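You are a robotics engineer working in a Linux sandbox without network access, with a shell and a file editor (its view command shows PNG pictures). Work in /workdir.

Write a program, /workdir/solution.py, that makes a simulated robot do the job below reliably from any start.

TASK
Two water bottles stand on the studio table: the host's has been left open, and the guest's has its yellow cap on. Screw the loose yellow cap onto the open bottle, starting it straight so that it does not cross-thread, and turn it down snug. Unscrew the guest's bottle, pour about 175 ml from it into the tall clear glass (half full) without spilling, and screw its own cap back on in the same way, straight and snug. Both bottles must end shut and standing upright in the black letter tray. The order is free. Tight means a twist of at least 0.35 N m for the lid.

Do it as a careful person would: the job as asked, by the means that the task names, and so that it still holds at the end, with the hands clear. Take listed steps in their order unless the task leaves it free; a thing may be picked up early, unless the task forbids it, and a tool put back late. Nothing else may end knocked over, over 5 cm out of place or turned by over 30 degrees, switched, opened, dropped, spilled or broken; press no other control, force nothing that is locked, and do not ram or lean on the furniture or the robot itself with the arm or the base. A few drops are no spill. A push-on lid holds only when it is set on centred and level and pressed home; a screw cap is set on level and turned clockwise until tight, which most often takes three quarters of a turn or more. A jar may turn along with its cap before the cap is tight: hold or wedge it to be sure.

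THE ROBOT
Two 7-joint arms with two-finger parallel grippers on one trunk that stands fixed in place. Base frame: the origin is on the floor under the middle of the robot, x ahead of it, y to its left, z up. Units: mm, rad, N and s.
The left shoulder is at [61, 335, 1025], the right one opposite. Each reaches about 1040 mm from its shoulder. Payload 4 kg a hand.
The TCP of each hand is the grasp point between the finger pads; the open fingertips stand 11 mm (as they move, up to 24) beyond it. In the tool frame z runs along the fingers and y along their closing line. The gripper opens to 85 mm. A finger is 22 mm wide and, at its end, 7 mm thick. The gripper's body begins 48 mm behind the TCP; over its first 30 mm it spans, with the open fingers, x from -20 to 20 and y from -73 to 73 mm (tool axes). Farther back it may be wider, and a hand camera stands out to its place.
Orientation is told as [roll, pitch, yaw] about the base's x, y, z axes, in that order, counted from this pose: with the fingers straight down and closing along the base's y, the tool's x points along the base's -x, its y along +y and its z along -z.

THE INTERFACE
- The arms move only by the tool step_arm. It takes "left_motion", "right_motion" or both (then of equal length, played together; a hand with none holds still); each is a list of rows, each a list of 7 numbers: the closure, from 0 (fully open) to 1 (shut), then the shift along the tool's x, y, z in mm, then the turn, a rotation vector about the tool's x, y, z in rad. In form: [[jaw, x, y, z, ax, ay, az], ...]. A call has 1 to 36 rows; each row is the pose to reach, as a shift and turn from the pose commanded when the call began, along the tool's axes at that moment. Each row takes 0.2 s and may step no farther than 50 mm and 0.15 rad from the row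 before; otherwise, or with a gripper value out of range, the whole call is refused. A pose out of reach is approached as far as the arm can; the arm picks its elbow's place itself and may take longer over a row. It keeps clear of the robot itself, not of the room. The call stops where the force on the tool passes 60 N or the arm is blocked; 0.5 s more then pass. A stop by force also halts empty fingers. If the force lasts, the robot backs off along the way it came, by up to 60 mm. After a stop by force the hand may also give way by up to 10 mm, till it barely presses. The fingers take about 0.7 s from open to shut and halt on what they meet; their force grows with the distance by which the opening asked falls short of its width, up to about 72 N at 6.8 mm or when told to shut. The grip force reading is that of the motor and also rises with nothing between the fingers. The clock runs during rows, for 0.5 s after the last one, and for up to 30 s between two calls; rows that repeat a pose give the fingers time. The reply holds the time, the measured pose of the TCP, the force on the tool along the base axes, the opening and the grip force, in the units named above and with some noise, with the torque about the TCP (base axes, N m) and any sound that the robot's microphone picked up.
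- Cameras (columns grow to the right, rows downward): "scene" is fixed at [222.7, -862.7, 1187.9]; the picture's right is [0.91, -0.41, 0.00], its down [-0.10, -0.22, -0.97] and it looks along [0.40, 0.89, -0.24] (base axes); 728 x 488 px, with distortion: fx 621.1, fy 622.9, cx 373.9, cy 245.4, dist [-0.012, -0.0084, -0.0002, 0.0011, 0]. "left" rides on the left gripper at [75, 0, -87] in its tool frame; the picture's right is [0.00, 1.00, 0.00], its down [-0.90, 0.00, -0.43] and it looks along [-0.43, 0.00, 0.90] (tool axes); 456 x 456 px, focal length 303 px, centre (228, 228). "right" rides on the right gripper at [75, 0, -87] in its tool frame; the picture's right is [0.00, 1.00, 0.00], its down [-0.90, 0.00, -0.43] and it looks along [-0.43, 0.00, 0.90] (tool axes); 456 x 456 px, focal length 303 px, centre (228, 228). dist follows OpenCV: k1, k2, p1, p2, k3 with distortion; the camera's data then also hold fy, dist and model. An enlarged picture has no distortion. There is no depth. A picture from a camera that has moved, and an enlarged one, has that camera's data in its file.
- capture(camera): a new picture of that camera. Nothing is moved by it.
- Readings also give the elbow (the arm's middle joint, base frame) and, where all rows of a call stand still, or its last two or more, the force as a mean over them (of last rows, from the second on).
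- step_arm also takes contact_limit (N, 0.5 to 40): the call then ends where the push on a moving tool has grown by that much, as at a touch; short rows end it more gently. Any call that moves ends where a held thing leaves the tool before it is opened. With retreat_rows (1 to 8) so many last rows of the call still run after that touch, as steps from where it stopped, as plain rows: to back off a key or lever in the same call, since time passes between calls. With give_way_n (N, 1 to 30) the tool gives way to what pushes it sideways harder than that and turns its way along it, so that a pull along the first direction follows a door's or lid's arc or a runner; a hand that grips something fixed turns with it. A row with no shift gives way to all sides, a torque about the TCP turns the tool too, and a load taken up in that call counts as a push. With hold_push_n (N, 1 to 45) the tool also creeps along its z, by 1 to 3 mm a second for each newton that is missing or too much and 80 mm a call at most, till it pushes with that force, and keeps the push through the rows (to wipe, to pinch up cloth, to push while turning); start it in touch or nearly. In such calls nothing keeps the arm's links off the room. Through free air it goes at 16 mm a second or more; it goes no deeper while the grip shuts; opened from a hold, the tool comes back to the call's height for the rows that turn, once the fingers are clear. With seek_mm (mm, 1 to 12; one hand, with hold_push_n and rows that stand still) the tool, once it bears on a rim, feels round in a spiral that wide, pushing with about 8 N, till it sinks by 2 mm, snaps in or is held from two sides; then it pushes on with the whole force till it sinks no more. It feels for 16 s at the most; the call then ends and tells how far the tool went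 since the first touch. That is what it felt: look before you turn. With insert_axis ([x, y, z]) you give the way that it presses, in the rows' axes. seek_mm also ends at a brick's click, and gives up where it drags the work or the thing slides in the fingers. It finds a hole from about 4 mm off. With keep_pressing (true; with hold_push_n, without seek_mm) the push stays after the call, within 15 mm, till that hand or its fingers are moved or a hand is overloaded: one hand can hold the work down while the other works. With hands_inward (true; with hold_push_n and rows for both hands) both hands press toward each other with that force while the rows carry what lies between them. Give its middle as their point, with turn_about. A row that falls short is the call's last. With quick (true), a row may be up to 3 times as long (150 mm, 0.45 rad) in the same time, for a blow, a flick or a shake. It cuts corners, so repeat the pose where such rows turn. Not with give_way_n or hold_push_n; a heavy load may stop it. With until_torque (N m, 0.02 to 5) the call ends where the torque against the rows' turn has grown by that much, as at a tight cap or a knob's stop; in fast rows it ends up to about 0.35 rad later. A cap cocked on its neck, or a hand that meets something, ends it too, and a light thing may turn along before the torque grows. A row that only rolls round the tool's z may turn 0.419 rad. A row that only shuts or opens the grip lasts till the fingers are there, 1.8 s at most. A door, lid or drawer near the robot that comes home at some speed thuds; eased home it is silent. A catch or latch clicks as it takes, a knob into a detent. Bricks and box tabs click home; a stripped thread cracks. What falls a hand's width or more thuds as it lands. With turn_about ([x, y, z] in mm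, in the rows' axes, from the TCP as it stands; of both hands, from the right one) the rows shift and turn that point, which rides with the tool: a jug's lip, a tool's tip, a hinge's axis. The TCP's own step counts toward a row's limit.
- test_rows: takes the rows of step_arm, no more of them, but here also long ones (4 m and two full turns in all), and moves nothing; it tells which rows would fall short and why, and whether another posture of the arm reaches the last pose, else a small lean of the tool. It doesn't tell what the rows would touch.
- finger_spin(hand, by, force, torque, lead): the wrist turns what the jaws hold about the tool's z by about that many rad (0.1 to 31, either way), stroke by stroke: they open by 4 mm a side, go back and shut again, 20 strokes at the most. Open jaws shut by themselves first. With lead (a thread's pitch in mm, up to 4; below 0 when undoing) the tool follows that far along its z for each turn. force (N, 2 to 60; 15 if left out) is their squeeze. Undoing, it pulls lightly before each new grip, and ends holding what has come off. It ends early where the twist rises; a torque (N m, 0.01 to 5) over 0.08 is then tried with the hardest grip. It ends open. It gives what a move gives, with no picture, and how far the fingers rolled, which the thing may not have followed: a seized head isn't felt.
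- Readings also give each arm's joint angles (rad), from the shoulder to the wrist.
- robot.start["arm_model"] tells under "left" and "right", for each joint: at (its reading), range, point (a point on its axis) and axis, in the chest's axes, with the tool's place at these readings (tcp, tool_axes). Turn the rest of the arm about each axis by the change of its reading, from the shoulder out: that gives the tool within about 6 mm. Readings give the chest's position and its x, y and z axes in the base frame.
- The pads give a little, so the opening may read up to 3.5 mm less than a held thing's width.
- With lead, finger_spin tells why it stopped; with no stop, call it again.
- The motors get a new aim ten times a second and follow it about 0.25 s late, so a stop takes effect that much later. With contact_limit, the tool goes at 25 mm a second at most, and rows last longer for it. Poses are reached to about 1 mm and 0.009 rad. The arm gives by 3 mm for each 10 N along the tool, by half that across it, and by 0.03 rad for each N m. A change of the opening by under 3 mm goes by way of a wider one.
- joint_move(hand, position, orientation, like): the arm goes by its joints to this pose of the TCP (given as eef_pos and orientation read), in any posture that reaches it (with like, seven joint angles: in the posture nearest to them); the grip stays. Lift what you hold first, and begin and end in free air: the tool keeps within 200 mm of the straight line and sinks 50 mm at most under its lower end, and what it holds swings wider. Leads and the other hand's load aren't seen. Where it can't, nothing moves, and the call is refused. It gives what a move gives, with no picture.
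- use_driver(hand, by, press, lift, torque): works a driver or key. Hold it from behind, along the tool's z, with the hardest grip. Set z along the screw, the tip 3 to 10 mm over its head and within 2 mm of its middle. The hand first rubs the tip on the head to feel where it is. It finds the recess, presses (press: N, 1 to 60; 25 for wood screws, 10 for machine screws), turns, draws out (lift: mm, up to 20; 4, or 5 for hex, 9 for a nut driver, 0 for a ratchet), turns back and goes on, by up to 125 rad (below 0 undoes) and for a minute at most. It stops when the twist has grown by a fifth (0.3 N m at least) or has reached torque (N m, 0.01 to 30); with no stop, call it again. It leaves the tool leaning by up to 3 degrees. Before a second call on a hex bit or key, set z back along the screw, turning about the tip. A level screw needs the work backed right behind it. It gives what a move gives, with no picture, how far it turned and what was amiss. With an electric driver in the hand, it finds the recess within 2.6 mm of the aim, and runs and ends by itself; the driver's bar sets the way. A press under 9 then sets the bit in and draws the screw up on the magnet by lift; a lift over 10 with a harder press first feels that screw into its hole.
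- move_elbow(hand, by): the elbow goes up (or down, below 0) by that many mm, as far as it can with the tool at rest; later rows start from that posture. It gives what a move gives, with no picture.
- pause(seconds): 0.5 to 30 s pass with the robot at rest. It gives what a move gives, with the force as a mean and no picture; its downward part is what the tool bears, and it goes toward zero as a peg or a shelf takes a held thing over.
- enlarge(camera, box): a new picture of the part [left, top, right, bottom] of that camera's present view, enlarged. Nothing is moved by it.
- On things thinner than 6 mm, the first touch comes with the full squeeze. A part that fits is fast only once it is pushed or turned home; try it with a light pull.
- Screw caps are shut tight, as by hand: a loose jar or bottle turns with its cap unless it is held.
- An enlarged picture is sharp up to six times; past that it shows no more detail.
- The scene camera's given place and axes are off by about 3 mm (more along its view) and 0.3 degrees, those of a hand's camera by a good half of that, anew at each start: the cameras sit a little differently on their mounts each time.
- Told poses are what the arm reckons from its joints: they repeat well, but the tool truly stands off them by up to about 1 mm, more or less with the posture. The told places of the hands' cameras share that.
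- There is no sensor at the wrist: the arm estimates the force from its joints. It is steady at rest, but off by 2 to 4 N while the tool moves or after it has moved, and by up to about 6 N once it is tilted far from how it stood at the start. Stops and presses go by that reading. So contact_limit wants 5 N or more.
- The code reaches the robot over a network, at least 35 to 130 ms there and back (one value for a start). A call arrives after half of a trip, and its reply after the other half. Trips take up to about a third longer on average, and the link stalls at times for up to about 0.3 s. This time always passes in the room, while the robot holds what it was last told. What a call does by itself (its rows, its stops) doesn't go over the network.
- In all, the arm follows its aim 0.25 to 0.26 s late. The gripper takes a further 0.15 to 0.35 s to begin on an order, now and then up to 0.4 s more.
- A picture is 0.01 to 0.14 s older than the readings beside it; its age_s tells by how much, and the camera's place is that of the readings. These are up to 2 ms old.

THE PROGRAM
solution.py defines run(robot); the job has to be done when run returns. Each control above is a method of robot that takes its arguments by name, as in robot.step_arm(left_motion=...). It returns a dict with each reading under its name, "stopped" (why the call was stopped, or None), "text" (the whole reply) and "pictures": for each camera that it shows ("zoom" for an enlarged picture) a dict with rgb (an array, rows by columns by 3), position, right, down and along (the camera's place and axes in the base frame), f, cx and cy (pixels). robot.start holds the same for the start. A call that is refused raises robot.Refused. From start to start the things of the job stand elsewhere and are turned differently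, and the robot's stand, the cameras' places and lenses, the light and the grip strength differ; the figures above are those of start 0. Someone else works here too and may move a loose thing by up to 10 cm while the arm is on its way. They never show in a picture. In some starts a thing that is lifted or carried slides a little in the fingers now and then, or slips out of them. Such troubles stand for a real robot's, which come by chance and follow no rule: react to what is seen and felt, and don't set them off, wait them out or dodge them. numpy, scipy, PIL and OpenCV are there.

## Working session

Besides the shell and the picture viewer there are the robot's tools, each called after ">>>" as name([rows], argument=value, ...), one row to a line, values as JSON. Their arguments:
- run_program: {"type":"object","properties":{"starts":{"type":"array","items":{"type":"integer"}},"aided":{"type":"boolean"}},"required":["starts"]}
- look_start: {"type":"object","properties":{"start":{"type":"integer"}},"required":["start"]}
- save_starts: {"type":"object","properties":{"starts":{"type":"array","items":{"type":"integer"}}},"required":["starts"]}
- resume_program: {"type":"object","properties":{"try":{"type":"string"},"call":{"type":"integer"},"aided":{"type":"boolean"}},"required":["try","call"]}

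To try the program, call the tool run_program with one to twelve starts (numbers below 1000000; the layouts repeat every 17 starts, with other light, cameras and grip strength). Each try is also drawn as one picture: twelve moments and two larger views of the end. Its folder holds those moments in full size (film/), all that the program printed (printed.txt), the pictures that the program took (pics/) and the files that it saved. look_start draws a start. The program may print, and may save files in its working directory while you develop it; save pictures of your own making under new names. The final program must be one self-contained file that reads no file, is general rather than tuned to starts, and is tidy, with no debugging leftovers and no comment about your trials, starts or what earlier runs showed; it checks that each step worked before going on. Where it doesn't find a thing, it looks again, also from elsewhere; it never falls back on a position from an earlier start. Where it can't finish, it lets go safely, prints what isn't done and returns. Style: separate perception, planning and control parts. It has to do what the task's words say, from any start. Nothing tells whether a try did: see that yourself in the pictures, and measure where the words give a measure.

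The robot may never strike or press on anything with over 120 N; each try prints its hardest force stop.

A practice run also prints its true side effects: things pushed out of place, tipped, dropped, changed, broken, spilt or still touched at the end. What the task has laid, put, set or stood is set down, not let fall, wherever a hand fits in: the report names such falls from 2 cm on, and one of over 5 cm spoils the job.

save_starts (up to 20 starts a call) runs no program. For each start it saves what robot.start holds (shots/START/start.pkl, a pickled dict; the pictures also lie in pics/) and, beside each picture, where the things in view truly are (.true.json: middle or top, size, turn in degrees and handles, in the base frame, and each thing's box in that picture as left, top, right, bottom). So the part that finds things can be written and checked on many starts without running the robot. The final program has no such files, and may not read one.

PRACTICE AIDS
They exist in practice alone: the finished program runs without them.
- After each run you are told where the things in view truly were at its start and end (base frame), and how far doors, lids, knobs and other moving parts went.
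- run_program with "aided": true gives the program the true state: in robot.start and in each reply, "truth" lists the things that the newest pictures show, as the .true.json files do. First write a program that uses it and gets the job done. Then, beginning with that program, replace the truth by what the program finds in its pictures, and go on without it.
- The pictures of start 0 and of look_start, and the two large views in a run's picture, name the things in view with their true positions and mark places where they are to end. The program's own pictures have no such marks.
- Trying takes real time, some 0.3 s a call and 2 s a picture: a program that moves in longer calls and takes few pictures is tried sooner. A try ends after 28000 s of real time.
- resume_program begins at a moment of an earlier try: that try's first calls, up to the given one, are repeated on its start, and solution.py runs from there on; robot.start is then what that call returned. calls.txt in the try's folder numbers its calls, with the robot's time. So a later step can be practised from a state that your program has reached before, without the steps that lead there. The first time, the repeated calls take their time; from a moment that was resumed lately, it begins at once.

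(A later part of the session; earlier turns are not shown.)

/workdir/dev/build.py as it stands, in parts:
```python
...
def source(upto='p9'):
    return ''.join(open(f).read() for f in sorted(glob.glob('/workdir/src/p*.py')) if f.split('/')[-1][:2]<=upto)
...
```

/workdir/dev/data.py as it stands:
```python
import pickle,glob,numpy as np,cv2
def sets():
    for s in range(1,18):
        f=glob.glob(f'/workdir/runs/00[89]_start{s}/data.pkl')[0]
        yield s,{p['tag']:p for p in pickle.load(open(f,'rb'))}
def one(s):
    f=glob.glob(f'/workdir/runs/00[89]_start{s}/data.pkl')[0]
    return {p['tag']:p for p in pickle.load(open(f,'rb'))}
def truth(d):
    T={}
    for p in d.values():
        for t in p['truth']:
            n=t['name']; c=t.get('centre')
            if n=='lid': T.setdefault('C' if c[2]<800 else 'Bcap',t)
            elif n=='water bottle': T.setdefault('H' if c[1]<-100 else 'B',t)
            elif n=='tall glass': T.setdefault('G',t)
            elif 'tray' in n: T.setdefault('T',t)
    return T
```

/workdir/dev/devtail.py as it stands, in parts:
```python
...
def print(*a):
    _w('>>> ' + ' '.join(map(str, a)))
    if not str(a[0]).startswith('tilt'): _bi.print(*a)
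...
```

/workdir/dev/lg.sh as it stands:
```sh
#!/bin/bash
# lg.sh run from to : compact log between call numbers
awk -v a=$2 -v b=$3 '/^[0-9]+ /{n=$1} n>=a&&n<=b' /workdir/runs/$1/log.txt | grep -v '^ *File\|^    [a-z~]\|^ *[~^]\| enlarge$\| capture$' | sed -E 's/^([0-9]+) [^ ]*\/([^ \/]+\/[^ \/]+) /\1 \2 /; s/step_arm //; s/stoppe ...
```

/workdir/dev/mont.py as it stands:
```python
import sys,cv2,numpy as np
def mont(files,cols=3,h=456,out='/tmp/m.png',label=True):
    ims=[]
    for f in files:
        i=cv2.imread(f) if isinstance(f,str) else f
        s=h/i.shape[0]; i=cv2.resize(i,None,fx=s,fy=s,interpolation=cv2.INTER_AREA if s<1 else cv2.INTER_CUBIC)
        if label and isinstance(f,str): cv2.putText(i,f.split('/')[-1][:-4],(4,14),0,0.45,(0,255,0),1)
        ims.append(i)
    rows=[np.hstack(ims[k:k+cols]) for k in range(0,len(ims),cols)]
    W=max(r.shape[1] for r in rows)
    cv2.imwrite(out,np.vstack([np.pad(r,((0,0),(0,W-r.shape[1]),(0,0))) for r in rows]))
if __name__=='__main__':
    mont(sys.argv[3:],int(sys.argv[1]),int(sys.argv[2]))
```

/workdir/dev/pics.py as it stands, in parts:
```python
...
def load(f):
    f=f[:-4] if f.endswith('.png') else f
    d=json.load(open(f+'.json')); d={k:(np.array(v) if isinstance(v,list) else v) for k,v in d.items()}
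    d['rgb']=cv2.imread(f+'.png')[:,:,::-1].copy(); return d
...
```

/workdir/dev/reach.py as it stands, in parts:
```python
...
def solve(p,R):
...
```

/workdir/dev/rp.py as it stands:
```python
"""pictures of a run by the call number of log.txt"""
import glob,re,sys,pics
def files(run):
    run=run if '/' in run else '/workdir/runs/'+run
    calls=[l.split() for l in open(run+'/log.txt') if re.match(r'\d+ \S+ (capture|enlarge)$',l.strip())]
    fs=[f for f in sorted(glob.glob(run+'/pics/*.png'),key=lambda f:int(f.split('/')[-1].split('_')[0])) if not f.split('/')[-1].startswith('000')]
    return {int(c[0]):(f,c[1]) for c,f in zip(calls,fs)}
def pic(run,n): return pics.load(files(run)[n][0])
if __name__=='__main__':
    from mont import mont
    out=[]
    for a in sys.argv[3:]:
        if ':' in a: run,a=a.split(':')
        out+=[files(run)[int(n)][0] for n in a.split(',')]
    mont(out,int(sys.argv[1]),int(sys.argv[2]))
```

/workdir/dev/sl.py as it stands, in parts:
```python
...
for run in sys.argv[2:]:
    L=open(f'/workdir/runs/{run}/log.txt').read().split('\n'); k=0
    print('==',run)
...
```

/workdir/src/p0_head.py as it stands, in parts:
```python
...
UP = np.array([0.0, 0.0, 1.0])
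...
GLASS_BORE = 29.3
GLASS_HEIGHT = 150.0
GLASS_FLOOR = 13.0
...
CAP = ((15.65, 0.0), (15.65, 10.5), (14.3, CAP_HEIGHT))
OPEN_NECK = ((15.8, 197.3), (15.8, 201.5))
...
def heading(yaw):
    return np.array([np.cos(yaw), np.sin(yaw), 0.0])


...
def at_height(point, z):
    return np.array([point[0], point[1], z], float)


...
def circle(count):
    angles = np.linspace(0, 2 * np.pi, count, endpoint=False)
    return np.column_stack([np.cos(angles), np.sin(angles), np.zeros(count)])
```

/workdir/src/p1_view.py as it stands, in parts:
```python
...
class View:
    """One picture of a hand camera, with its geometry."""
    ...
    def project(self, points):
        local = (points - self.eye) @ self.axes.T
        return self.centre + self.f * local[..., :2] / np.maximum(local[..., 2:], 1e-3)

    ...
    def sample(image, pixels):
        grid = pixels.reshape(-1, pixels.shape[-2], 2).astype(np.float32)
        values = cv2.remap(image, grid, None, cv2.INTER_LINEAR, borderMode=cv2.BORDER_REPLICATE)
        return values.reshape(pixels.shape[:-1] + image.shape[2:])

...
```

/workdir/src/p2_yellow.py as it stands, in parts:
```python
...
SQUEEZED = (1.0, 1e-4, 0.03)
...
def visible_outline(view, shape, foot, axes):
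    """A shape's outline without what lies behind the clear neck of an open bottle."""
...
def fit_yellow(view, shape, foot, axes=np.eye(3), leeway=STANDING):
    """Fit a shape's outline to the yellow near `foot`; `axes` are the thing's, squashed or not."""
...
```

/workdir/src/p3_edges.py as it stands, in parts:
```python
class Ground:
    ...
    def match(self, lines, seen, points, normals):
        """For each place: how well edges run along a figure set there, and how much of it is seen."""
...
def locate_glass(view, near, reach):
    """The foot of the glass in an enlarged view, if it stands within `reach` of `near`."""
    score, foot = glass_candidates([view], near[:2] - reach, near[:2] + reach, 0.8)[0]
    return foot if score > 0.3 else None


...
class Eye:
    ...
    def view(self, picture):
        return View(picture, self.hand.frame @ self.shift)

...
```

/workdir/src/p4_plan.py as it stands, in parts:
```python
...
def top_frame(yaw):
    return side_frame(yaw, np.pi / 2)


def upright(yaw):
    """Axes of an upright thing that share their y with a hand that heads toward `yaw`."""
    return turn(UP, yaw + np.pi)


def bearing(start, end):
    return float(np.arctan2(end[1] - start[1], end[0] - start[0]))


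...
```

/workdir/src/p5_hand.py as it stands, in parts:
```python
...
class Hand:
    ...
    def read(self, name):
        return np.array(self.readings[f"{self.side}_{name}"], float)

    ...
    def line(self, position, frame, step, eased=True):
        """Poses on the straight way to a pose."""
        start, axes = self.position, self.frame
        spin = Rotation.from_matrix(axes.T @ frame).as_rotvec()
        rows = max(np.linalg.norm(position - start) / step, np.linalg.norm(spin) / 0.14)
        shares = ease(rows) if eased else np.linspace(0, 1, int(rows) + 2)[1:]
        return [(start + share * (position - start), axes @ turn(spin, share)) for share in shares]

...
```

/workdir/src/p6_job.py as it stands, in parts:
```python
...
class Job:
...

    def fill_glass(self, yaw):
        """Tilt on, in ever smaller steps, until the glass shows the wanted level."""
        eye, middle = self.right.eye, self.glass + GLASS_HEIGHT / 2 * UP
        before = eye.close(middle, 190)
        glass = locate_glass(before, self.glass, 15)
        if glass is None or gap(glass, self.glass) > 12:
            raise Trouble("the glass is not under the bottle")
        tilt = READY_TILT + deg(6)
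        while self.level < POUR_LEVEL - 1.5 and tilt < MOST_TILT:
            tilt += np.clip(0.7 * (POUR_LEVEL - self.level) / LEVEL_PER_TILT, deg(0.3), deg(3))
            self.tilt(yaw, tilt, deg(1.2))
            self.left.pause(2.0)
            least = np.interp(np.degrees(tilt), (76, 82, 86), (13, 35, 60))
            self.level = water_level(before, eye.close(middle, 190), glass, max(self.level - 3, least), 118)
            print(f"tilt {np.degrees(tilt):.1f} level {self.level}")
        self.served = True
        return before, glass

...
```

```bash
cd /workdir/dev && cat > t_lev3.py <<'EOF'
import rp,build,glob,pics,sys,re; exec(build.source('p4'))
from mont import mont
np.set_printoptions(precision=2,suppress=True,linewidth=190)
def pours(run):
    F=rp.files(run); ns=[n for n,(f,w) in F.items() if 'fill_glass' in w or w.endswith('pour/close/enlarged')]
    L=open(f'/workdir/runs/{run}/log.txt').read()
    tilts=[float(x) for x in re.findall(r'>>> tilt ([\d.]+)',L)]
    g=[float(x) for x in re.findall(r'TRUE tall glass \[([^\]]*)\]',L)[0].split(',')]; g[2]=750
    vs=[View(rp.pic(run,n)) for n in ns]
    return vs[0],vs[1:],tilts,locate_glass(vs[0],np.array(g),15)
def pour7():
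    P=lambda n: View(pics.load(f'/workdir/runs/007_start0/pics/{n}_zoom.png'))
    e=P(168); return e,[P(n) for n in (179,183,188,194,198,203,207,211,216)],[],locate_glass(e,np.array([626.,311,750]),15)
H=np.arange(5,110,0.5)
def unwrap(v,g,side,span=1.3,n=80):
    away=np.arctan2(*(g-v.eye)[1::-1])
    arc=np.array([heading(away+side+a) for a in np.linspace(-span,span,n)])
    return v.sample(v.rgb,v.project(g+GLASS_BORE*arc+H[:,None,None]*UP))
if __name__=='__main__':
    rows=[]
    for S in (pours('013_start3'),pours('013_start4'),pour7()):
        e,vs,t,g=S; print(g,t,len(vs))
        r=[]
        for v in [e]+vs[-8:]:
            im=np.hstack([unwrap(v,g,0),unwrap(v,g,np.pi),np.zeros((len(H),4,3))])[::-1]
            r.append(im)
        im=np.hstack(r); im=np.clip(im*1.3,0,255)[:,:,::-1].astype(np.uint8).copy()
        im=cv2.resize(im,None,fx=1.3,fy=1.6)
        for h in range(10,110,10):
            y=int((109.5-h)*2*1.6); cv2.putText(im,str(h),(0,y+4),0,.35,(0,255,255)); 
            for k in range(1,9): cv2.line(im,(int(k*164*1.3)-6,y),(int(k*164*1.3),y),(0,255,255))
        rows.append(im)
    cv2.imwrite('/tmp/m.png',np.vstack(rows))
EOF
python3 t_lev3.py; grep 'step_arm [0-9]' ../runs/007_start0/printed.txt | cut -c1-30 | tr '\n' ' '
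```

```text
[451.4 245.2 750. ] [64.0, 67.0, 70.0, 71.8, 73.9, 75.5, 77.2, 78.8, 80.2] 10
[681.4 458.  750. ] [64.0, 67.0, 70.0, 73.0, 76.0, 78.7, 81.7, 83.3, 83.8] 10
[626.2 310.4 750. ] [] 9
[left step_arm 45] t=186.4 sto [left step_arm 55] t=192.4 sto [left step_arm 60] t=197.4 sto [left step_arm 65] t=202.7 sto [left step_arm 70] t=207.7 sto [left step_arm 74] t=212.5 sto [left step_arm 77] t=217.4 sto [left step_arm 80] t=222.0 sto [left step_arm 82] t=226.4 sto [left step_arm 84] t=230.8 sto 
```

View /tmp/m.png

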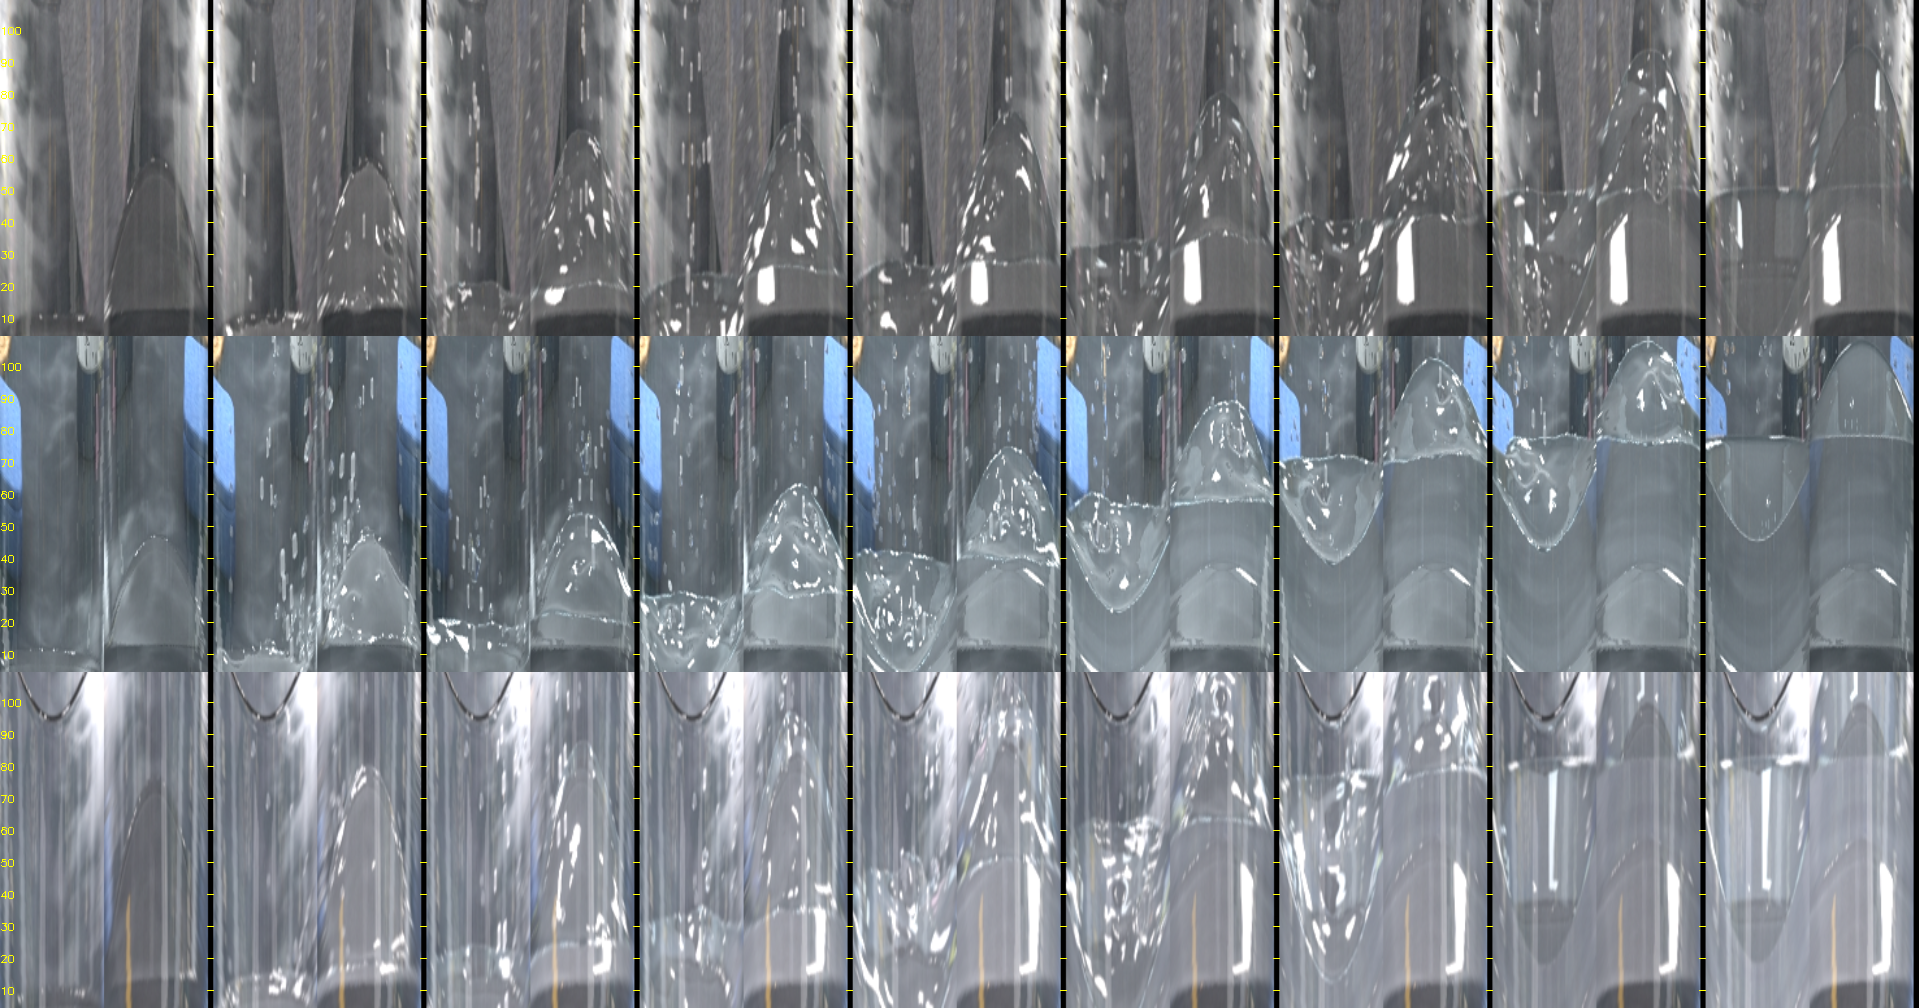

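```bash
cd /workdir/dev && cat > t_lev4.py <<'EOF'
from t_lev3 import *
from scipy.ndimage import gaussian_filter, maximum_filter1d
def scores(before, view, glass):
    heights = np.arange(GLASS_FLOOR - 5, GLASS_HEIGHT - 30, 0.5)
    away = np.arctan2(*(glass - view.eye)[1::-1]); out=[]
    def lines(v,pixels):
        patch = np.log(v.sample(v.rgb, pixels) + 20)
        rise = gaussian_filter(patch, (1.5, 2.5, 0), order=(1, 0, 0))
        run = gaussian_filter(patch, (1.5, 2.5, 0), order=(0, 1, 0))
        rise,run=((x**2).sum(2) for x in (rise,run))
        rise,run=(gaussian_filter(x,(1.5,1)) for x in (rise,run))
        return np.maximum(rise-4*run,0)/(rise+4*run+FL*np.median(rise)+1e-6)
    for side in (away, away + np.pi):
        arc = np.array([heading(side + angle) for angle in np.linspace(-1.1, 1.1, 130)])
        pixels = view.project(glass + GLASS_BORE * arc + heights[:, None, None] * UP)
        new=lines(view,pixels); old=lines(before,pixels)
        out.append(np.maximum(new-old,0).mean(1))
    return heights,out
FL=3
if __name__=='__main__':
  for S,T in ((pours('013_start3'),[13,13,13,20,24,26.5,34,41,49.5,50.5]),(pours('013_start4'),[13,13,14,21,29,40,57.5,71,77,78]),(pour7(),[13,16,24,35,50,63,78,82.5,82.5]),(pours('013_start5'),[13,13])):
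    e,vs,t,g=S
    for v,tr in zip(vs,T):
        h,(a,b)=scores(e,v,g)
        s=np.sqrt(gaussian_filter1d(a,1.5)*gaussian_filter1d(b,1.5))
        far=np.abs(h-h[s.argmax()])>6
        print(f'true {tr:5.1f} est {h[s.argmax()]:5.1f} score {s.max():.2f} (far {a[s.argmax()]:.2f} near {b[s.argmax()]:.2f}) second {s[far].max():.2f} at {h[far][s[far].argmax()]}')
    print()
EOF
python3 t_lev4.py
```

```text
true  13.0 est  10.5 score 0.03 (far 0.02 near 0.09) second 0.01 at 113.0
true  13.0 est   9.5 score 0.04 (far 0.03 near 0.04) second 0.01 at 28.5
true  13.0 est  10.0 score 0.15 (far 0.13 near 0.20) second 0.02 at 24.5
true  20.0 est  20.5 score 0.26 (far 0.21 near 0.34) second 0.17 at 10.0
true  24.0 est  10.5 score 0.25 (far 0.17 near 0.55) second 0.18 at 24.0
true  26.5 est  27.5 score 0.21 (far 0.19 near 0.27) second 0.15 at 10.0
true  34.0 est  34.0 score 0.21 (far 0.27 near 0.18) second 0.16 at 10.0
true  41.0 est  10.5 score 0.15 (far 0.06 near 0.53) second 0.15 at 42.0
true  49.5 est  49.5 score 0.21 (far 0.29 near 0.18) second 0.08 at 10.5
true  50.5 est  51.0 score 0.23 (far 0.23 near 0.23) second 0.03 at 28.0

true  13.0 est  11.0 score 0.05 (far 0.11 near 0.02) second 0.02 at 54.5
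true  13.0 est  27.0 score 0.04 (far 0.01 near 0.13) second 0.03 at 35.5
true  14.0 est  11.0 score 0.09 (far 0.09 near 0.07) second 0.04 at 54.0
true  21.0 est  21.0 score 0.31 (far 0.37 near 0.28) second 0.14 at 12.0
true  29.0 est  29.0 score 0.30 (far 0.45 near 0.22) second 0.14 at 11.0
true  40.0 est  40.5 score 0.39 (far 0.34 near 0.47) second 0.12 at 11.0
true  57.5 est  58.0 score 0.46 (far 0.40 near 0.60) second 0.12 at 37.5
true  71.0 est  72.0 score 0.56 (far 0.53 near 0.64) second 0.16 at 39.0
true  77.0 est  78.5 score 0.45 (far 0.43 near 0.51) second 0.14 at 46.5
true  78.0 est  77.0 score 0.72 (far 0.67 near 0.86) second 0.19 at 46.5

true  13.0 est  10.5 score 0.02 (far 0.04 near 0.02) second 0.01 at 95.5
true  16.0 est  15.0 score 0.19 (far 0.18 near 0.23) second 0.11 at 8.5
true  24.0 est  24.5 score 0.13 (far 0.08 near 0.24) second 0.13 at 13.5
true  35.0 est  35.0 score 0.11 (far 0.13 near 0.11) second 0.10 at 13.5
true  50.0 est  52.5 score 0.09 (far 0.07 near 0.16) second 0.08 at 13.5
true  63.0 est  63.0 score 0.21 (far 0.28 near 0.16) second 0.09 at 15.0
true  78.0 est  78.0 score 0.25 (far 0.25 near 0.31) second 0.08 at 91.5
true  82.5 est  83.0 score 0.31 (far 0.30 near 0.41) second 0.06 at 10.5
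true  82.5 est  83.5 score 0.36 (far 0.36 near 0.46) second 0.07 at 10.5

true  13.0 est  10.5 score 0.03 (far 0.03 near 0.03) second 0.02 at 114.5
true  13.0 est  11.0 score 0.03 (far 0.02 near 0.04) second 0.02 at 115.0
```

```bash
cd /workdir/dev && cat > t_cal2.py <<'EOF'
import rp,build,glob,pics,sys,re; exec(build.source('p4'))
from mont import mont
np.set_printoptions(precision=2,suppress=True,linewidth=190)
CA=np.array([[0,1,0],[-.9026,0,-.4305],[-.4305,0,.9026]]); CP=np.array([75,0,-87.])
def toolframe(v): return np.linalg.solve(CA,v.axes).T
def inhand(p): return View({**p,'position':CP,'right':CA[0],'down':CA[1],'along':CA[2]})
AX=np.diag([1.,1,1])@ (top_frame(0).T@upright(0))
ims=[]
def draw(v,shape,foot,A):
    im=v.rgb[:,:,::-1].astype(np.uint8).copy()
    for p in visible_outline(v,shape,foot,A)[0]: cv2.circle(im,tuple(np.round(p).astype(int)),1,(0,0,255),-1)
    ims.append(im)
if __name__=='__main__':
  for s in (2,3,4,5,6):
    run=f'013_start{s}'; F=rp.files(run); L=open(f'/workdir/runs/{run}/log.txt').read().split('\n')
    cal=[n for n,(f,w) in F.items() if 'calibrate' in w][:2]
    ih=[n for n,(f,w) in F.items() if n>cal[1] and 'sight_load' in w][:2]
    lw=[l for l in L if re.match(r'\d+ .*pause L',l) and int(l.split()[0])<cal[0]][-1]
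    w=float(re.search(r' w([\d.]+)',lw).group(1)); lp=np.array(re.search(r'L p\[([^\]]*)\]',lw).group(1).split(),float)
    lpic=[n for n in F if n<cal[0] and 'sight_load' in F[n][1]][-1]
    lf=toolframe(View(rp.pic(run,lpic))); lyaw=bearing((0,0),lf[:,1])+np.pi/2
    print(run,'left',lp,'w',w,'yaw',np.degrees(lyaw).round())
    for name,sq,lee in (('model',w/63,SQUEEZED),('free',w/63,(1,1e-4,.2)),('none',1,(1,1e-4,1e-4))):
        A=upright(lyaw)*[1,sq,1]; r=[]
        for n in cal:
            v=View(rp.pic(run,n)); q=fit_yellow(v,OPEN_NECK,at_height(lp,754),A,lee); r.append((q,toolframe(v)))
            if name=='model': draw(v,OPEN_NECK,q.foot,A)
        e=np.linalg.solve((r[0][1]-r[1][1])[:2,:2],(r[0][0].foot-r[1][0].foot)[:2])
        print('  ',name,'err',e,'neck',r[0][0].foot[:2]-r[0][1][:2,:2]@e,'z',r[0][0].foot[2].round(1),r[1][0].foot[2].round(1),'sup',r[0][0].support.round(2),r[1][0].support.round(2))
    for n in ih:
        v=inhand(rp.pic(run,n)); q=fit_yellow(v,CAP,np.array([0,0,26.]),AX,(12,1e-4,1e-4)); print('   in hand raw',q.foot,round(q.support,2))
  mont(ims,5,380)
EOF
python3 t_cal2.py
```

```text
013_start2 left [ 566.6 -104.9  869.2] w 57.2 yaw -60.0
   model err [1.82 0.19] neck [ 563.97 -104.3 ] z 753.1 753.6 sup 1.0 0.99
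   free err [1.82 0.19] neck [ 563.97 -104.31] z 753.1 753.6 sup 1.0 0.99
   none err [ 1.58 -0.51] neck [ 563.62 -104.61] z 751.8 753.4 sup 0.43 0.36
   in hand raw [ 1.53  0.14 29.12] 0.65
   in hand raw [ 1.59  0.15 29.07] 0.66
013_start3 left [ 620.3 -151.   869.4] w 57.6 yaw -40.0
   model err [ 2.57 -0.03] neck [ 619.33 -149.4 ] z 753.1 753.7 sup 1.0 0.9
   free err [ 2.56 -0.04] neck [ 619.33 -149.4 ] z 753.0 753.7 sup 1.0 0.9
   none err [ 1.48 -0.31] neck [ 618.78 -148.84] z 753.4 747.4 sup 0.76 0.77
   in hand raw [ 1.74 -0.01 26.08] 0.65
   in hand raw [ 1.81 -0.02 26.  ] 0.64
013_start4 left [ 592.9 -100.9  869.3] w 56.4 yaw -25.0
   model err [1.04 3.11] neck [ 590.24 -100.16] z 752.7 752.9 sup 1.0 1.0
   free err [1.03 3.11] neck [ 590.24 -100.16] z 752.7 752.9 sup 1.0 1.0
   none err [0.64 2.1 ] neck [ 590.38 -100.15] z 754.3 753.4 sup 0.76 0.54
   in hand raw [ 2.23  3.15 26.36] 0.67
   in hand raw [ 2.28  3.16 26.31] 0.65
013_start5 left [ 521.7 -152.6  869.8] w 57.2 yaw -25.0
   model err [ 0.05 -1.37] neck [ 519.42 -154.69] z 754.6 754.2 sup 1.0 0.86
   free err [ 0.05 -1.37] neck [ 519.42 -154.69] z 754.6 754.2 sup 1.0 0.86
   none err [-1.41 -1.8 ] neck [ 519.09 -154.18] z 754.8 750.6 sup 0.84 0.73
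   in hand raw [ 1.57 -1.45 24.54] 0.64
   in hand raw [ 1.6  -1.44 24.51] 0.65
013_start6 left [ 568.8 -149.6  869.2] w 58.9 yaw -35.0
   model err [-0.38 -0.12] neck [ 570.05 -148.68] z 752.8 753.2 sup 0.99 0.93
   free err [-0.38 -0.12] neck [ 570.05 -148.68] z 752.8 753.2 sup 0.99 0.93
   none err [-1.6  -0.41] neck [ 569.55 -148.03] z 753.3 747.9 sup 0.76 0.77
   in hand raw [-1.72  0.47 26.95] 0.65
   in hand raw [-1.68  0.49 26.92] 0.65
```

View /tmp/m.png

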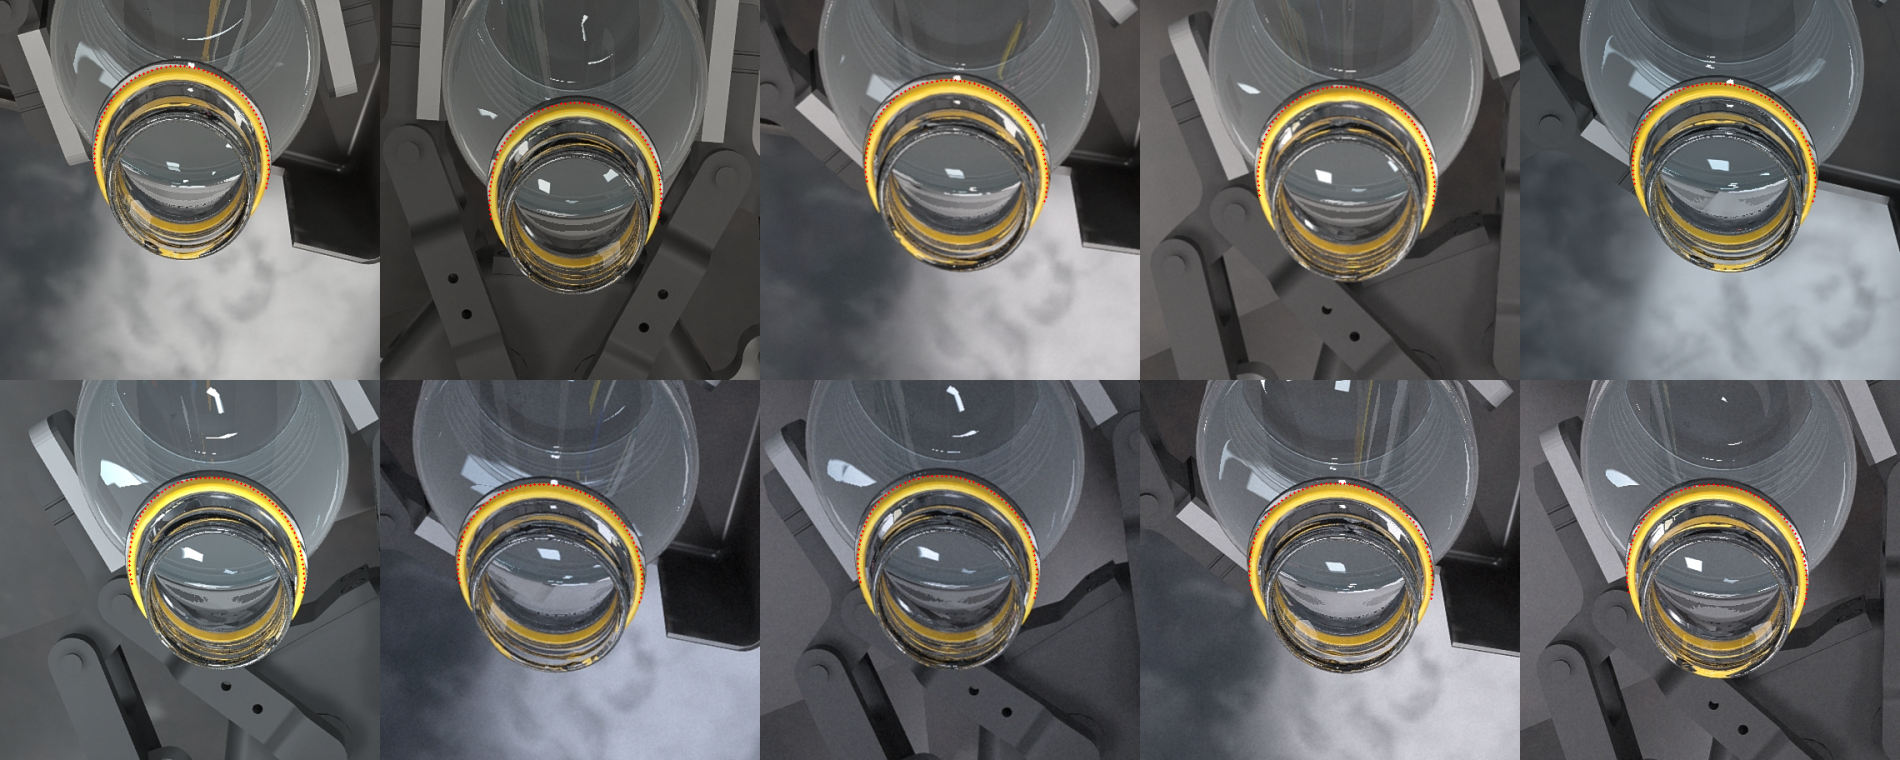

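```bash
cd /workdir/dev && cat > t_mount.py <<'EOF'
import pickle,build,rp,pics,re; exec(build.source('p4'))
np.set_printoptions(precision=3,suppress=True,linewidth=190)
REF=np.diag([-1.,1,-1])
for s in range(0,8):
    d=pickle.load(open(f'/workdir/shots/{s}/start.pkl','rb'))
    for side in ('right',):
        p=d['pictures'][side]; R=Rotation.from_euler('xyz',d[side+'_orientation']).as_matrix()@REF
        print(s,side,d[side+'_eef_pos'],d[side+'_orientation'],R.T@(np.array(p['position'])-d[side+'_eef_pos']),np.array(p['along'])@R,p['f'],p['cx'],p['cy'],[k for k in p if k not in('rgb',)][7:])
for s in range(2,7):
    run=f'/workdir/runs/013_start{s}/pics/'
    a,b=pics.load(run+'000_right.png'),pics.load(run+'002_right.png')
    print(s,np.array(a['position']),np.array(b['position']),np.array(a['along']),np.array(b['along']))
EOF
python3 t_mount.py
```

```text
0 right [337.3, -166.7, 1194.8] [0.0, 0.0, 0.0] [ 75.4  -1.6 -87.8] [-0.429  0.001  0.903] 303.0 228.0 228.0 ['age_s']
1 right [298.1, -583.9, 1111.0] [0.0, 0.0, 0.0] [ 73.9   0.2 -87.5] [-0.43   0.     0.903] 303.0 228.0 228.0 ['age_s']
2 right [309.7, -574.3, 1168.5] [0.002, 0.002, -0.002] [ 75.773  -0.876 -87.351] [-0.431 -0.     0.902] 303.0 228.0 228.0 ['age_s']
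3 right [403.9, -218.8, 1141.0] [0.0, -0.002, 0.0] [ 75.325   1.5   -87.551] [-0.429 -0.002  0.903] 303.0 228.0 228.0 ['age_s']
4 right [350.3, -137.1, 1180.4] [0.0, 0.0, -0.002] [ 76.3    -0.053 -87.5  ] [-0.431 -0.     0.902] 303.0 228.0 228.0 ['age_s']
5 right [312.5, -210.2, 1223.1] [0.0, 0.0, 0.0] [ 76.1  -1.2 -87.4] [-0.431  0.     0.902] 303.0 228.0 228.0 ['age_s']
6 right [324.7, -188.6, 1214.3] [0.002, 0.002, 0.005] [ 74.575   0.447 -87.45 ] [-0.431 -0.     0.902] 303.0 228.0 228.0 ['age_s']
7 right [438.8, -137.6, 1110.9] [0.0, 0.0, 0.0] [ 75.1   1.4 -87.5] [-0.43  -0.001  0.903] 303.0 228.0 228.0 ['age_s']
2 [ 234.1 -575.2 1256. ] [ 234.3 -575.1 1256. ] [ 0.429  0.001 -0.903] [ 0.429  0.001 -0.903]
3 [ 328.4 -217.3 1228.4] [ 328.4 -217.2 1228.4] [ 0.431 -0.002 -0.902] [ 0.43  -0.002 -0.903]
4 [ 274.  -137.  1267.9] [ 274.2 -137.  1267.9] [ 0.431 -0.001 -0.902] [ 0.431 -0.001 -0.902]
5 [ 236.4 -211.4 1310.5] [ 236.4 -211.4 1310.5] [ 0.431  0.    -0.902] [ 0.431  0.001 -0.902]
6 [ 250.3 -188.7 1301.9] [ 250.3 -188.5 1301.9] [ 0.429  0.004 -0.903] [ 0.429  0.004 -0.903]
```

```bash
cd /workdir/dev && cat > t_mount2.py <<'EOF'
from t_cal2 import *
for s in (2,3,4,5,6):
    run=f'013_start{s}'; F=rp.files(run); L={int(l.split()[0]):l for l in open(f'/workdir/runs/{run}/log.txt') if re.match(r'\d+ ',l)}
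    out=[]
    for n,(f,w) in F.items():
        if 'pause' in L.get(n-1,'') and ('learn_load' in w):
            v=View(rp.pic(run,n)); R=toolframe(v)
            P=[np.array(x.split(),float) for x in re.findall(r' p\[([^\]]*)\]',L[n-1])]
            m=min((R.T@(v.eye-p) for p in P),key=lambda m:np.linalg.norm(m-CP)); out.append(m)
    print(s,np.mean(out,0),np.std(out,0),len(out))
EOF
python3 t_mount2.py; ./lg.sh 013_start5 40 75
```

```text
2 [ 74.92   0.55 -87.13] [0.09 0.37 0.17] 4
3 [ 74.79  -0.03 -87.37] [0.28 0.53 0.19] 11
4 [ 74.83   0.23 -87.4 ] [0.33 0.29 0.14] 15
5 [ 74.9    0.35 -87.15] [0.47 0.45 0.23] 11
6 [ 74.92  -0.18 -87.2 ] [0.35 0.27 0.19] 15
40 set_down/feel L p[520.9 -151.1 869.2] F[2 -0 -3] Mz-0.15 w57.2 g45 t66/126 STOP r9 the force on the tool changed by as much as was asked; the commanded pose now lies on the row's line, as
   TRUE water bottle [521.0, -152.0, 861.0] tilt 0 yaw 118.0
41 release/set_jaw L p[519.9 -150.4 869.3] F[2 -2 -2] Mz-0.05 w76.7 g0 t67/130
   TRUE water bottle [520.0, -151.0, 860.0] tilt 0 yaw 119.0
42 regrip/pause pause L p[519.9 -150.4 869.1] F[2 -3 -1] Mz0.09 w76.7 g0 R p[319.8 -300.2 1290.2] F[-0 -1 1] Mz-0.08 w85.3 g0 t69/131
   fit_yellow 2 [521.5 -152.7 753.4] d[0.9 -2.3 -0.6] tilt -0.0 sup 0.98
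44 creep/feel L p[521.5 -153.4 869.1] F[3 -3 -3] Mz0.09 w76.7 g0 t70/134
45 take/set_jaw L p[521.7 -152.5 869.8] F[2 -1 1] Mz0.11 w57.2 g42 t72/137
   TRUE water bottle [520.0, -152.0, 861.0] tilt 1 yaw 118.0
46 take/pause pause L p[521.7 -152.6 869.8] F[3 -1 1] Mz0.10 w57.2 g42 R p[319.7 -300.1 1290.2] F[0 -1 2] Mz-0.17 w85.3 g0 t72/140
   fit_yellow 2 [-113.6 3.0 19.4] d[-0.3 3.0 -4.4] tilt -1.0 sup 0.92
48 swing/try_swing joint_move R p[521.5 -152.1 1053.1] F[0 -1 -1] Mz0.00 w85.3 g0 t76/148
   fit_yellow 2 [518.3 -155.3 754.6] d[-3.2 -2.6 0.6] tilt -0.0 sup 1.00
51 fetch_cap/calibrate R p[521.1 -152.0 1053.0] F[-0 -1 1] Mz0.04 w85.3 g0 t80/160
   TRUE water bottle [520.0, -152.0, 861.0] tilt 0 yaw 118.0
   fit_yellow 2 [521.0 -155.1 754.3] d[-0.5 -2.4 0.3] tilt -0.0 sup 0.86
53 withdraw/go R p[521.0 -152.9 1100.1] F[1 -1 -1] Mz0.08 w85.3 g0 t81/164
54 release/set_jaw R p[521.0 -152.8 1100.4] F[1 -1 -0] Mz0.05 w49.1 g0 t83/166
   cheapest reach the cap: -0.21768697003694693
55 swing/try_swing joint_move R p[398.9 -319.9 1099.8] F[-0 -1 0] Mz-0.02 w49.1 g0 t86/172
   TRUE water bottle [520.0, -153.0, 861.0] tilt 0 yaw 118.0
   fit_yellow 3 [400.1 -322.4 750.8] d[1.0 -2.4 0.8] tilt -0.0 sup 1.00
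57 pick_cap/go R p[400.0 -323.1 815.9] F[-0 -3 1] Mz-0.02 w49.1 g0 t89/178
   fit_yellow 3 [400.0 -321.5 752.3] d[-0.0 0.9 2.3] tilt -0.0 sup 0.99
59 creep/feel R p[399.6 -321.7 776.0] F[-0 -2 2] Mz0.18 w49.1 g0 t91/182
60 take/set_jaw R p[399.6 -321.6 776.2] F[-0 -2 1] Mz0.11 w31.3 g44 t93/186
   TRUE lid [400.0, -322.0, 757.0] tilt 0 yaw -91.0
61 take/pause pause L p[521.6 -152.6 869.7] F[2 -0 1] Mz-0.11 w57.2 g41 R p[399.6 -321.6 776.2] F[-0 -2 1] Mz0.11 w31.3 g43 t94/189
   fit_yellow 3 [2.4 -1.2 23.9] d[2.0 -1.2 -2.3] tilt 0.9 sup 0.64
63 pick_cap/go R p[399.8 -321.4 791.4] F[1 -1 1] Mz0.03 w31.3 g44 t95/192
   TRUE lid [400.0, -321.0, 772.0] tilt 0 yaw -91.0
   TRUE lid [399.0, -321.0, 771.0] tilt 0 yaw -91.0
   fit_yellow 3 [2.3 -1.2 24.0] d[0.0 -1.2 0.1] tilt 0.4 sup 0.65
65 withdraw/go R p[399.8 -320.9 1100.0] F[1 -0 0] Mz0.20 w31.3 g44 t100/206
   TRUE lid [400.0, -320.0, 1080.0] tilt 0 yaw -91.0
66 swing/try_swing joint_move R p[519.2 -155.2 1099.9] F[3 -2 1] Mz-0.09 w31.3 g43 t109/229
   TRUE lid [518.0, -155.0, 1080.0] tilt 0 yaw 92.0
   fit_yellow 3 [2.6 -1.2 23.7] d[0.3 -1.2 -0.2] tilt 1.3 sup 0.67
68 seat_cap/go R p[522.5 -155.4 1050.8] F[0 -0 2] Mz0.11 w31.3 g43 t110/235
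   TRUE lid [522.0, -155.0, 1031.0] tilt 0 yaw 92.0
   TRUE lid [521.0, -155.0, 1031.0] tilt 0 yaw 92.0
   fit_yellow 2 [520.0 -156.2 754.5] d[0.4 -0.7 0.5] tilt 0.0 sup 1.00
70 seat_cap/go R p[522.2 -156.6 1003.0] F[1 -1 1] Mz-0.02 w31.3 g44 t112/239
   TRUE lid [521.0, -156.0, 983.0] tilt 0 yaw 92.0
   fit_yellow 3 [2.5 -1.2 23.6] d[0.3 -1.2 -0.3] tilt 0.9 sup 0.63
72 go_exactly/go R p[522.0 -157.0 995.2] F[1 -2 -1] Mz0.01 w31.3 g44 t113/243
   TRUE lid [521.0, -157.0, 975.0] tilt 1 yaw 92.0
73 go_exactly/go R p[522.2 -156.3 993.9] F[1 -2 0] Mz0.01 w31.3 g43 t114/245
   TRUE lid [521.0, -156.0, 974.0] tilt 0 yaw 92.0
74 seat_cap/feel R p[522.5 -155.8 993.5] F[1 -2 1] Mz0.08 w31.3 g44 t115/250 STOP r7 the force on the tool changed by as much as was asked; the commanded pose now lies on the row's line, as 
75 seat_cap/feel R p[522.6 -156.3 993.7] F[1 -0 3] Mz0.01 w31.3 g43 t117/254 STOP r5 the force on the tool changed by as much as was asked; the commanded pose now lies on the row's line, as 
   TRUE lid [522.0, -156.0, 974.0] tilt 0 yaw 92.0
```

```bash
cd /workdir/dev && cat t_plan.py; ./lg.sh 013_start6 128 150 q | cut -c1-220
```

```text
from data import *
import time,build; exec(build.source('p6'))
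np.set_printoptions(precision=0,suppress=True,linewidth=190)
dg=lambda a:int(round(np.degrees(a)))
rng=np.random.default_rng(0)
for s,d in sets():
    T=truth(d); P={k:at_height(v['centre'],750) for k,v in T.items()}; tray=Tray(P['T'],deg(T['T']['yaw'])); t0=time.time()
    y=plan_hold(P['H'],[P['B'],P['G']]); f,ys=plan_spot(tray,(0,-100),[P['B'],P['G']])
    r=plan_route(P['H'],f,(y,ys),tray,[P['B'],P['G']],True)
    yc=plan_cap_pick(P['C'],tray,[f,P['B'],P['G']])
    g,yg=plan_spot(tray,(0,60),[f,P['G']]); r2=plan_route(P['B'],g,(0,0),tray,[f,P['G']],False)
    F=side_frame(yg,HOLD_PITCH); load=Load(None,None,0,F.T@(-115*UP),F.T@upright(yg))
    yp=plan_pour(load,P['G'],at_height(g,1040),yg,[f])
    sl=slack('left',[pour_pose(load,P['G'],yp,t) for t in np.linspace(0,MOST_TILT,9)])
    print(s,'hold',dg(y),'spot',tray.local(f),dg(ys),len(r),r[0][2],'cap',dg(yc),'| spot',tray.local(g),dg(yg),f"{slack('left',hold_poses(g,yg)):.2f}",len(r2),'pour',dg(yp),f'{sl:.2f}',
      f"watch {slack('right',[glass_watch_pose(P['G'],g,tray)]):.2f} top {top_slack('left',P['B'],(980,1080)):.2f} rest {slack('right',[rest_pose('right',tray)]):.2f} {slack('left',[rest_pose('left',tray)]):.2f}",
      f"gl {slack('left',[aim(at_height(P['G']-[70,0,0],1120),P['G']+150*UP)]):.2f} t={time.time()-t0:.1f}")
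print([round(slack(h,[p]),2) for h in ('left','right') for p in lookouts(h)])
np.set_printoptions(precision=2)
for t in (0,20,40,55,65,70,76,83,88):
    p,F=pour_pose(load,P['G'],yp,deg(t)); print(t,p-P['G'],p+F@(load.foot+load.axes@[0,-11,213])-P['G'],posture('left',p,F))
128 serve_guest/unscrew R p[470.3 -51.7 988.1] F[-6 0 -1] Mz0.13 w31.3 g54 q[-0.0 0.8 -1.2 1.4 0.7 1.5 2.0] t240/489
   TRUE water bottle [469.0, -52.0, 861.0] tilt 0 yaw -14.0
   TRUE lid [470.0, -52.0, 969.0] tilt 0 yaw -75.0
129 unscrew/feel R p[472.7 -54.1 1001.7] F[-1 -0 -3] Mz0.04 w31.3 g54 q[-0.0 0.8 -1.2 1.3 0.7 1.5 2.1] t242/497
   TRUE water bottle [469.0, -51.0, 861.0] tilt 0 yaw -13.0
   TRUE lid [473.0, -54.0, 982.0] tilt 1 yaw -75.0
130 unscrew/go R p[472.6 -53.6 1057.4] F[-2 -1 -0] Mz0.03 w31.3 g53 q[0.0 0.7 -1.2 1.2 0.7 1.6 2.1] t244/499
   TRUE lid [473.0, -54.0, 1038.0] tilt 1 yaw -75.0
   fit_yellow 3 [0.5 1.2 27.2] d[-5.6 1.2 5.4] tilt 0.9 sup 0.68
>>> The guest's cap has slid by 7.9 mm and 15.7 degrees.
   fit_yellow 2 [467.5 -49.9 753.8] d[-1.5 -1.6 -0.2] tilt 0.0 sup 0.94
   fit_yellow 2 [-113.9 0.4 25.4] d[-0.3 0.4 2.7] tilt 0.6 sup 0.96
134 withdraw/go R p[472.9 -54.3 1101.0] F[-0 -1 -2] Mz0.14 w31.3 g54 q[0.1 0.7 -1.2 1.1 0.7 1.7 2.1] t245/506
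   TRUE lid [473.0, -55.0, 1082.0] tilt 1 yaw -75.0
135 swing/try_swing joint_move R p[531.7 -259.7 1100.3] F[-5 -0 1] Mz-0.43 w31.3 g54 q[-0.4 0.7 -0.0 1.3 -0.9 1.8 2.2] t250/519
   TRUE lid [529.0, -242.0, 1093.0] tilt 66 yaw -168.0
136 lift/carry L p[468.4 -49.6 900.4] F[0 -5 -6] Mz0.63 w62.9 g68 q[1.2 0.9 0.1 2.3 -0.8 -1.4 -0.1] t252/521
   TRUE water bottle [469.0, -49.0, 891.0] tilt 0 yaw -13.0
   TRUE lid [530.0, -242.0, 1093.0] tilt 66 yaw -168.0
   fit_yellow 2 [-114.2 0.3 25.3] d[-0.6 0.3 2.6] tilt 0.4 sup 0.87
138 bring_to_glass/carry L p[467.7 -50.0 1040.6] F[-1 -4 -6] Mz0.63 w62.9 g69 q[1.2 0.5 0.1 2.3 -0.9 -1.1 0.2] t255/529
   TRUE water bottle [468.0, -50.0, 1031.0] tilt 1 yaw -13.0
>>> Trouble: no way to pour.
139 swing/try_swing joint_move R p[319.8 -299.9 1290.4] F[-0 -2 -0] Mz0.23 w31.3 g54 q[-0.5 -0.3 0.1 1.4 -0.6 1.8 1.3] t258/539
   TRUE lid [327.0, -291.0, 1275.0] tilt 33 yaw 151.0
140 feel_down/feel L p[467.5 -49.7 933.1] F[-1 -5 -4] Mz0.66 w62.9 g69 q[1.2 0.8 0.1 2.3 -0.8 -1.3 -0.1] t266/556
   TRUE water bottle [468.0, -50.0, 924.0] tilt 1 yaw -13.0
141 feel_down/feel L p[466.9 -50.2 869.8] F[-1 -3 -4] Mz0.42 w62.9 g69 q[1.2 1.0 0.1 2.3 -0.8 -1.5 -0.2] t271/567 STOP r23 the force on the tool changed by as much as was asked; the commande
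   TRUE water bottle [467.0, -50.0, 861.0] tilt 1 yaw -13.0
142 feel_down/feel L p[467.2 -50.3 869.7] F[-2 -4 -3] Mz0.58 w62.9 g69 q[1.2 1.0 0.1 2.3 -0.8 -1.5 -0.2] t273/572 STOP r6 the force on the tool changed by as much as was asked; the commanded
   TRUE water bottle [468.0, -50.0, 861.0] tilt 0 yaw -13.0
143 release/set_jaw L p[467.2 -50.3 869.9] F[-2 -6 1] Mz0.86 w85.3 g0 q[1.2 1.0 0.1 2.3 -0.8 -1.5 -0.2] t274/574
   TRUE water bottle [468.0, -50.0, 860.0] tilt 0 yaw -13.0
144 withdraw/go L p[395.9 -24.8 869.5] F[-2 -4 1] Mz0.53 w85.3 g0 q[1.4 1.1 -0.0 2.4 -1.0 -1.6 -0.3] t275/576
145 withdraw/go L p[395.4 -24.0 1100.5] F[-1 -4 0] Mz0.53 w85.3 g0 q[1.4 0.2 -0.0 2.4 -1.2 -1.1 0.5] t278/580
146 swing/try_swing joint_move L p[402.5 214.6 1120.6] F[-0 -5 1] Mz0.33 w85.3 g0 q[0.7 -0.3 0.0 2.1 0.5 0.9 -0.9] t284/594
   glass_candidates 0.67[473 216] 0.14[445 265] 0.12[531 224]
   cheapest hold the bottle: -0.3490658503988659
148 swing/try_swing joint_move L p[396.0 -24.7 1099.9] F[0 -5 1] Mz0.61 w85.3 g0 q[1.3 0.2 -0.0 2.4 -1.2 -1.1 0.5] t291/607
   fit_yellow 2 [466.7 -50.3 754.0] d[0.0 0.0 0.0] tilt -0.0 sup 0.80
150 hold/go L p[396.9 -23.7 894.2] F[-1 -4 -2] Mz0.50 w85.3 g0 q[1.4 1.0 -0.0 2.5 -1.0 -1.5 -0.3] t293/614
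```

```bash
cd /workdir/dev && cat > t_cal3.py <<'EOF'
from t_cal2 import *
ERR={2:[1.82,.19],3:[2.57,-.03],4:[1.04,3.11],5:[.05,-1.37],6:[-.38,-.12]}
for s in (2,3,4,5,6):
    run=f'013_start{s}'; F=rp.files(run); L={int(l.split()[0]):l for l in open(f'/workdir/runs/{run}/log.txt') if re.match(r'\d+ ',l)}
    n=[n for n,(f,w) in F.items() if w.endswith('pick_cap/measure/close/enlarged')][0]
    ih=[k for k,(f,w) in F.items() if k>n and 'sight_load' in w][:2]
    v=View(rp.pic(run,n)); R=toolframe(v); tcp=v.eye-R@CP
    q=fit_yellow(v,CAP,at_height(tcp,750)); draw(v,CAP,q.foot,np.eye(3))
    v2=View(rp.pic(run,ih[0])); R2=toolframe(v2); tcp2=v2.eye-R2@CP
    q2=fit_yellow(v2,CAP,at_height(tcp,750),np.eye(3),(12,1e-4,1e-4)); draw(v2,CAP,q2.foot,np.eye(3))
    print(s,'table',q.foot,'gripped',q2.foot,'diff tool',R2.T@(q2.foot-q.foot),'in hand',R2.T@(q2.foot-tcp2),'tilt of tool',R2[:2,2],R[:2,2])
    v3=inhand(rp.pic(run,ih[0])); print('    ',fit_yellow(v3,CAP,np.array([0,0,26.]),AX,(12,1e-4,1e-4)).foot)
mont(ims[0::2]+ims[1::2],5,390)
EOF
python3 t_cal3.py
```

```text
2 table [ 449.52 -271.8   747.69] gripped [ 448.67 -273.06  747.32] diff tool [-0.35  1.48  0.38] in hand [ 1.51  0.15 29.13] tilt of tool [ 0. -0.] [ 0. -0.]
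     [ 1.53  0.14 29.12]
3 table [ 502.69 -318.05  750.58] gripped [ 502.05 -316.74  750.37] diff tool [-0.6  -1.33  0.21] in hand [ 1.76 -0.01 26.08] tilt of tool [-0.  0.] [-0.  0.]
     [ 1.74 -0.01 26.08]
4 table [ 498.86 -273.83  749.74] gripped [ 498.68 -274.28  749.59] diff tool [-0.01  0.49  0.15] in hand [ 2.21  3.15 26.37] tilt of tool [ 0. -0.] [ 0. -0.]
     [ 2.23  3.15 26.36]
5 table [ 400.69 -320.32  752.25] gripped [ 400.39 -321.97  752.29] diff tool [ 0.06  1.67 -0.04] in hand [ 1.56 -1.45 24.54] tilt of tool [0. 0.] [0. 0.]
     [ 1.57 -1.45 24.54]
6 table [ 449.47 -319.44  749.28] gripped [ 449.37 -318.89  749.16] diff tool [-0.22 -0.51  0.12] in hand [-1.75  0.48 26.99] tilt of tool [ 0. -0.] [ 0. -0.]
     [-1.72  0.47 26.95]
```

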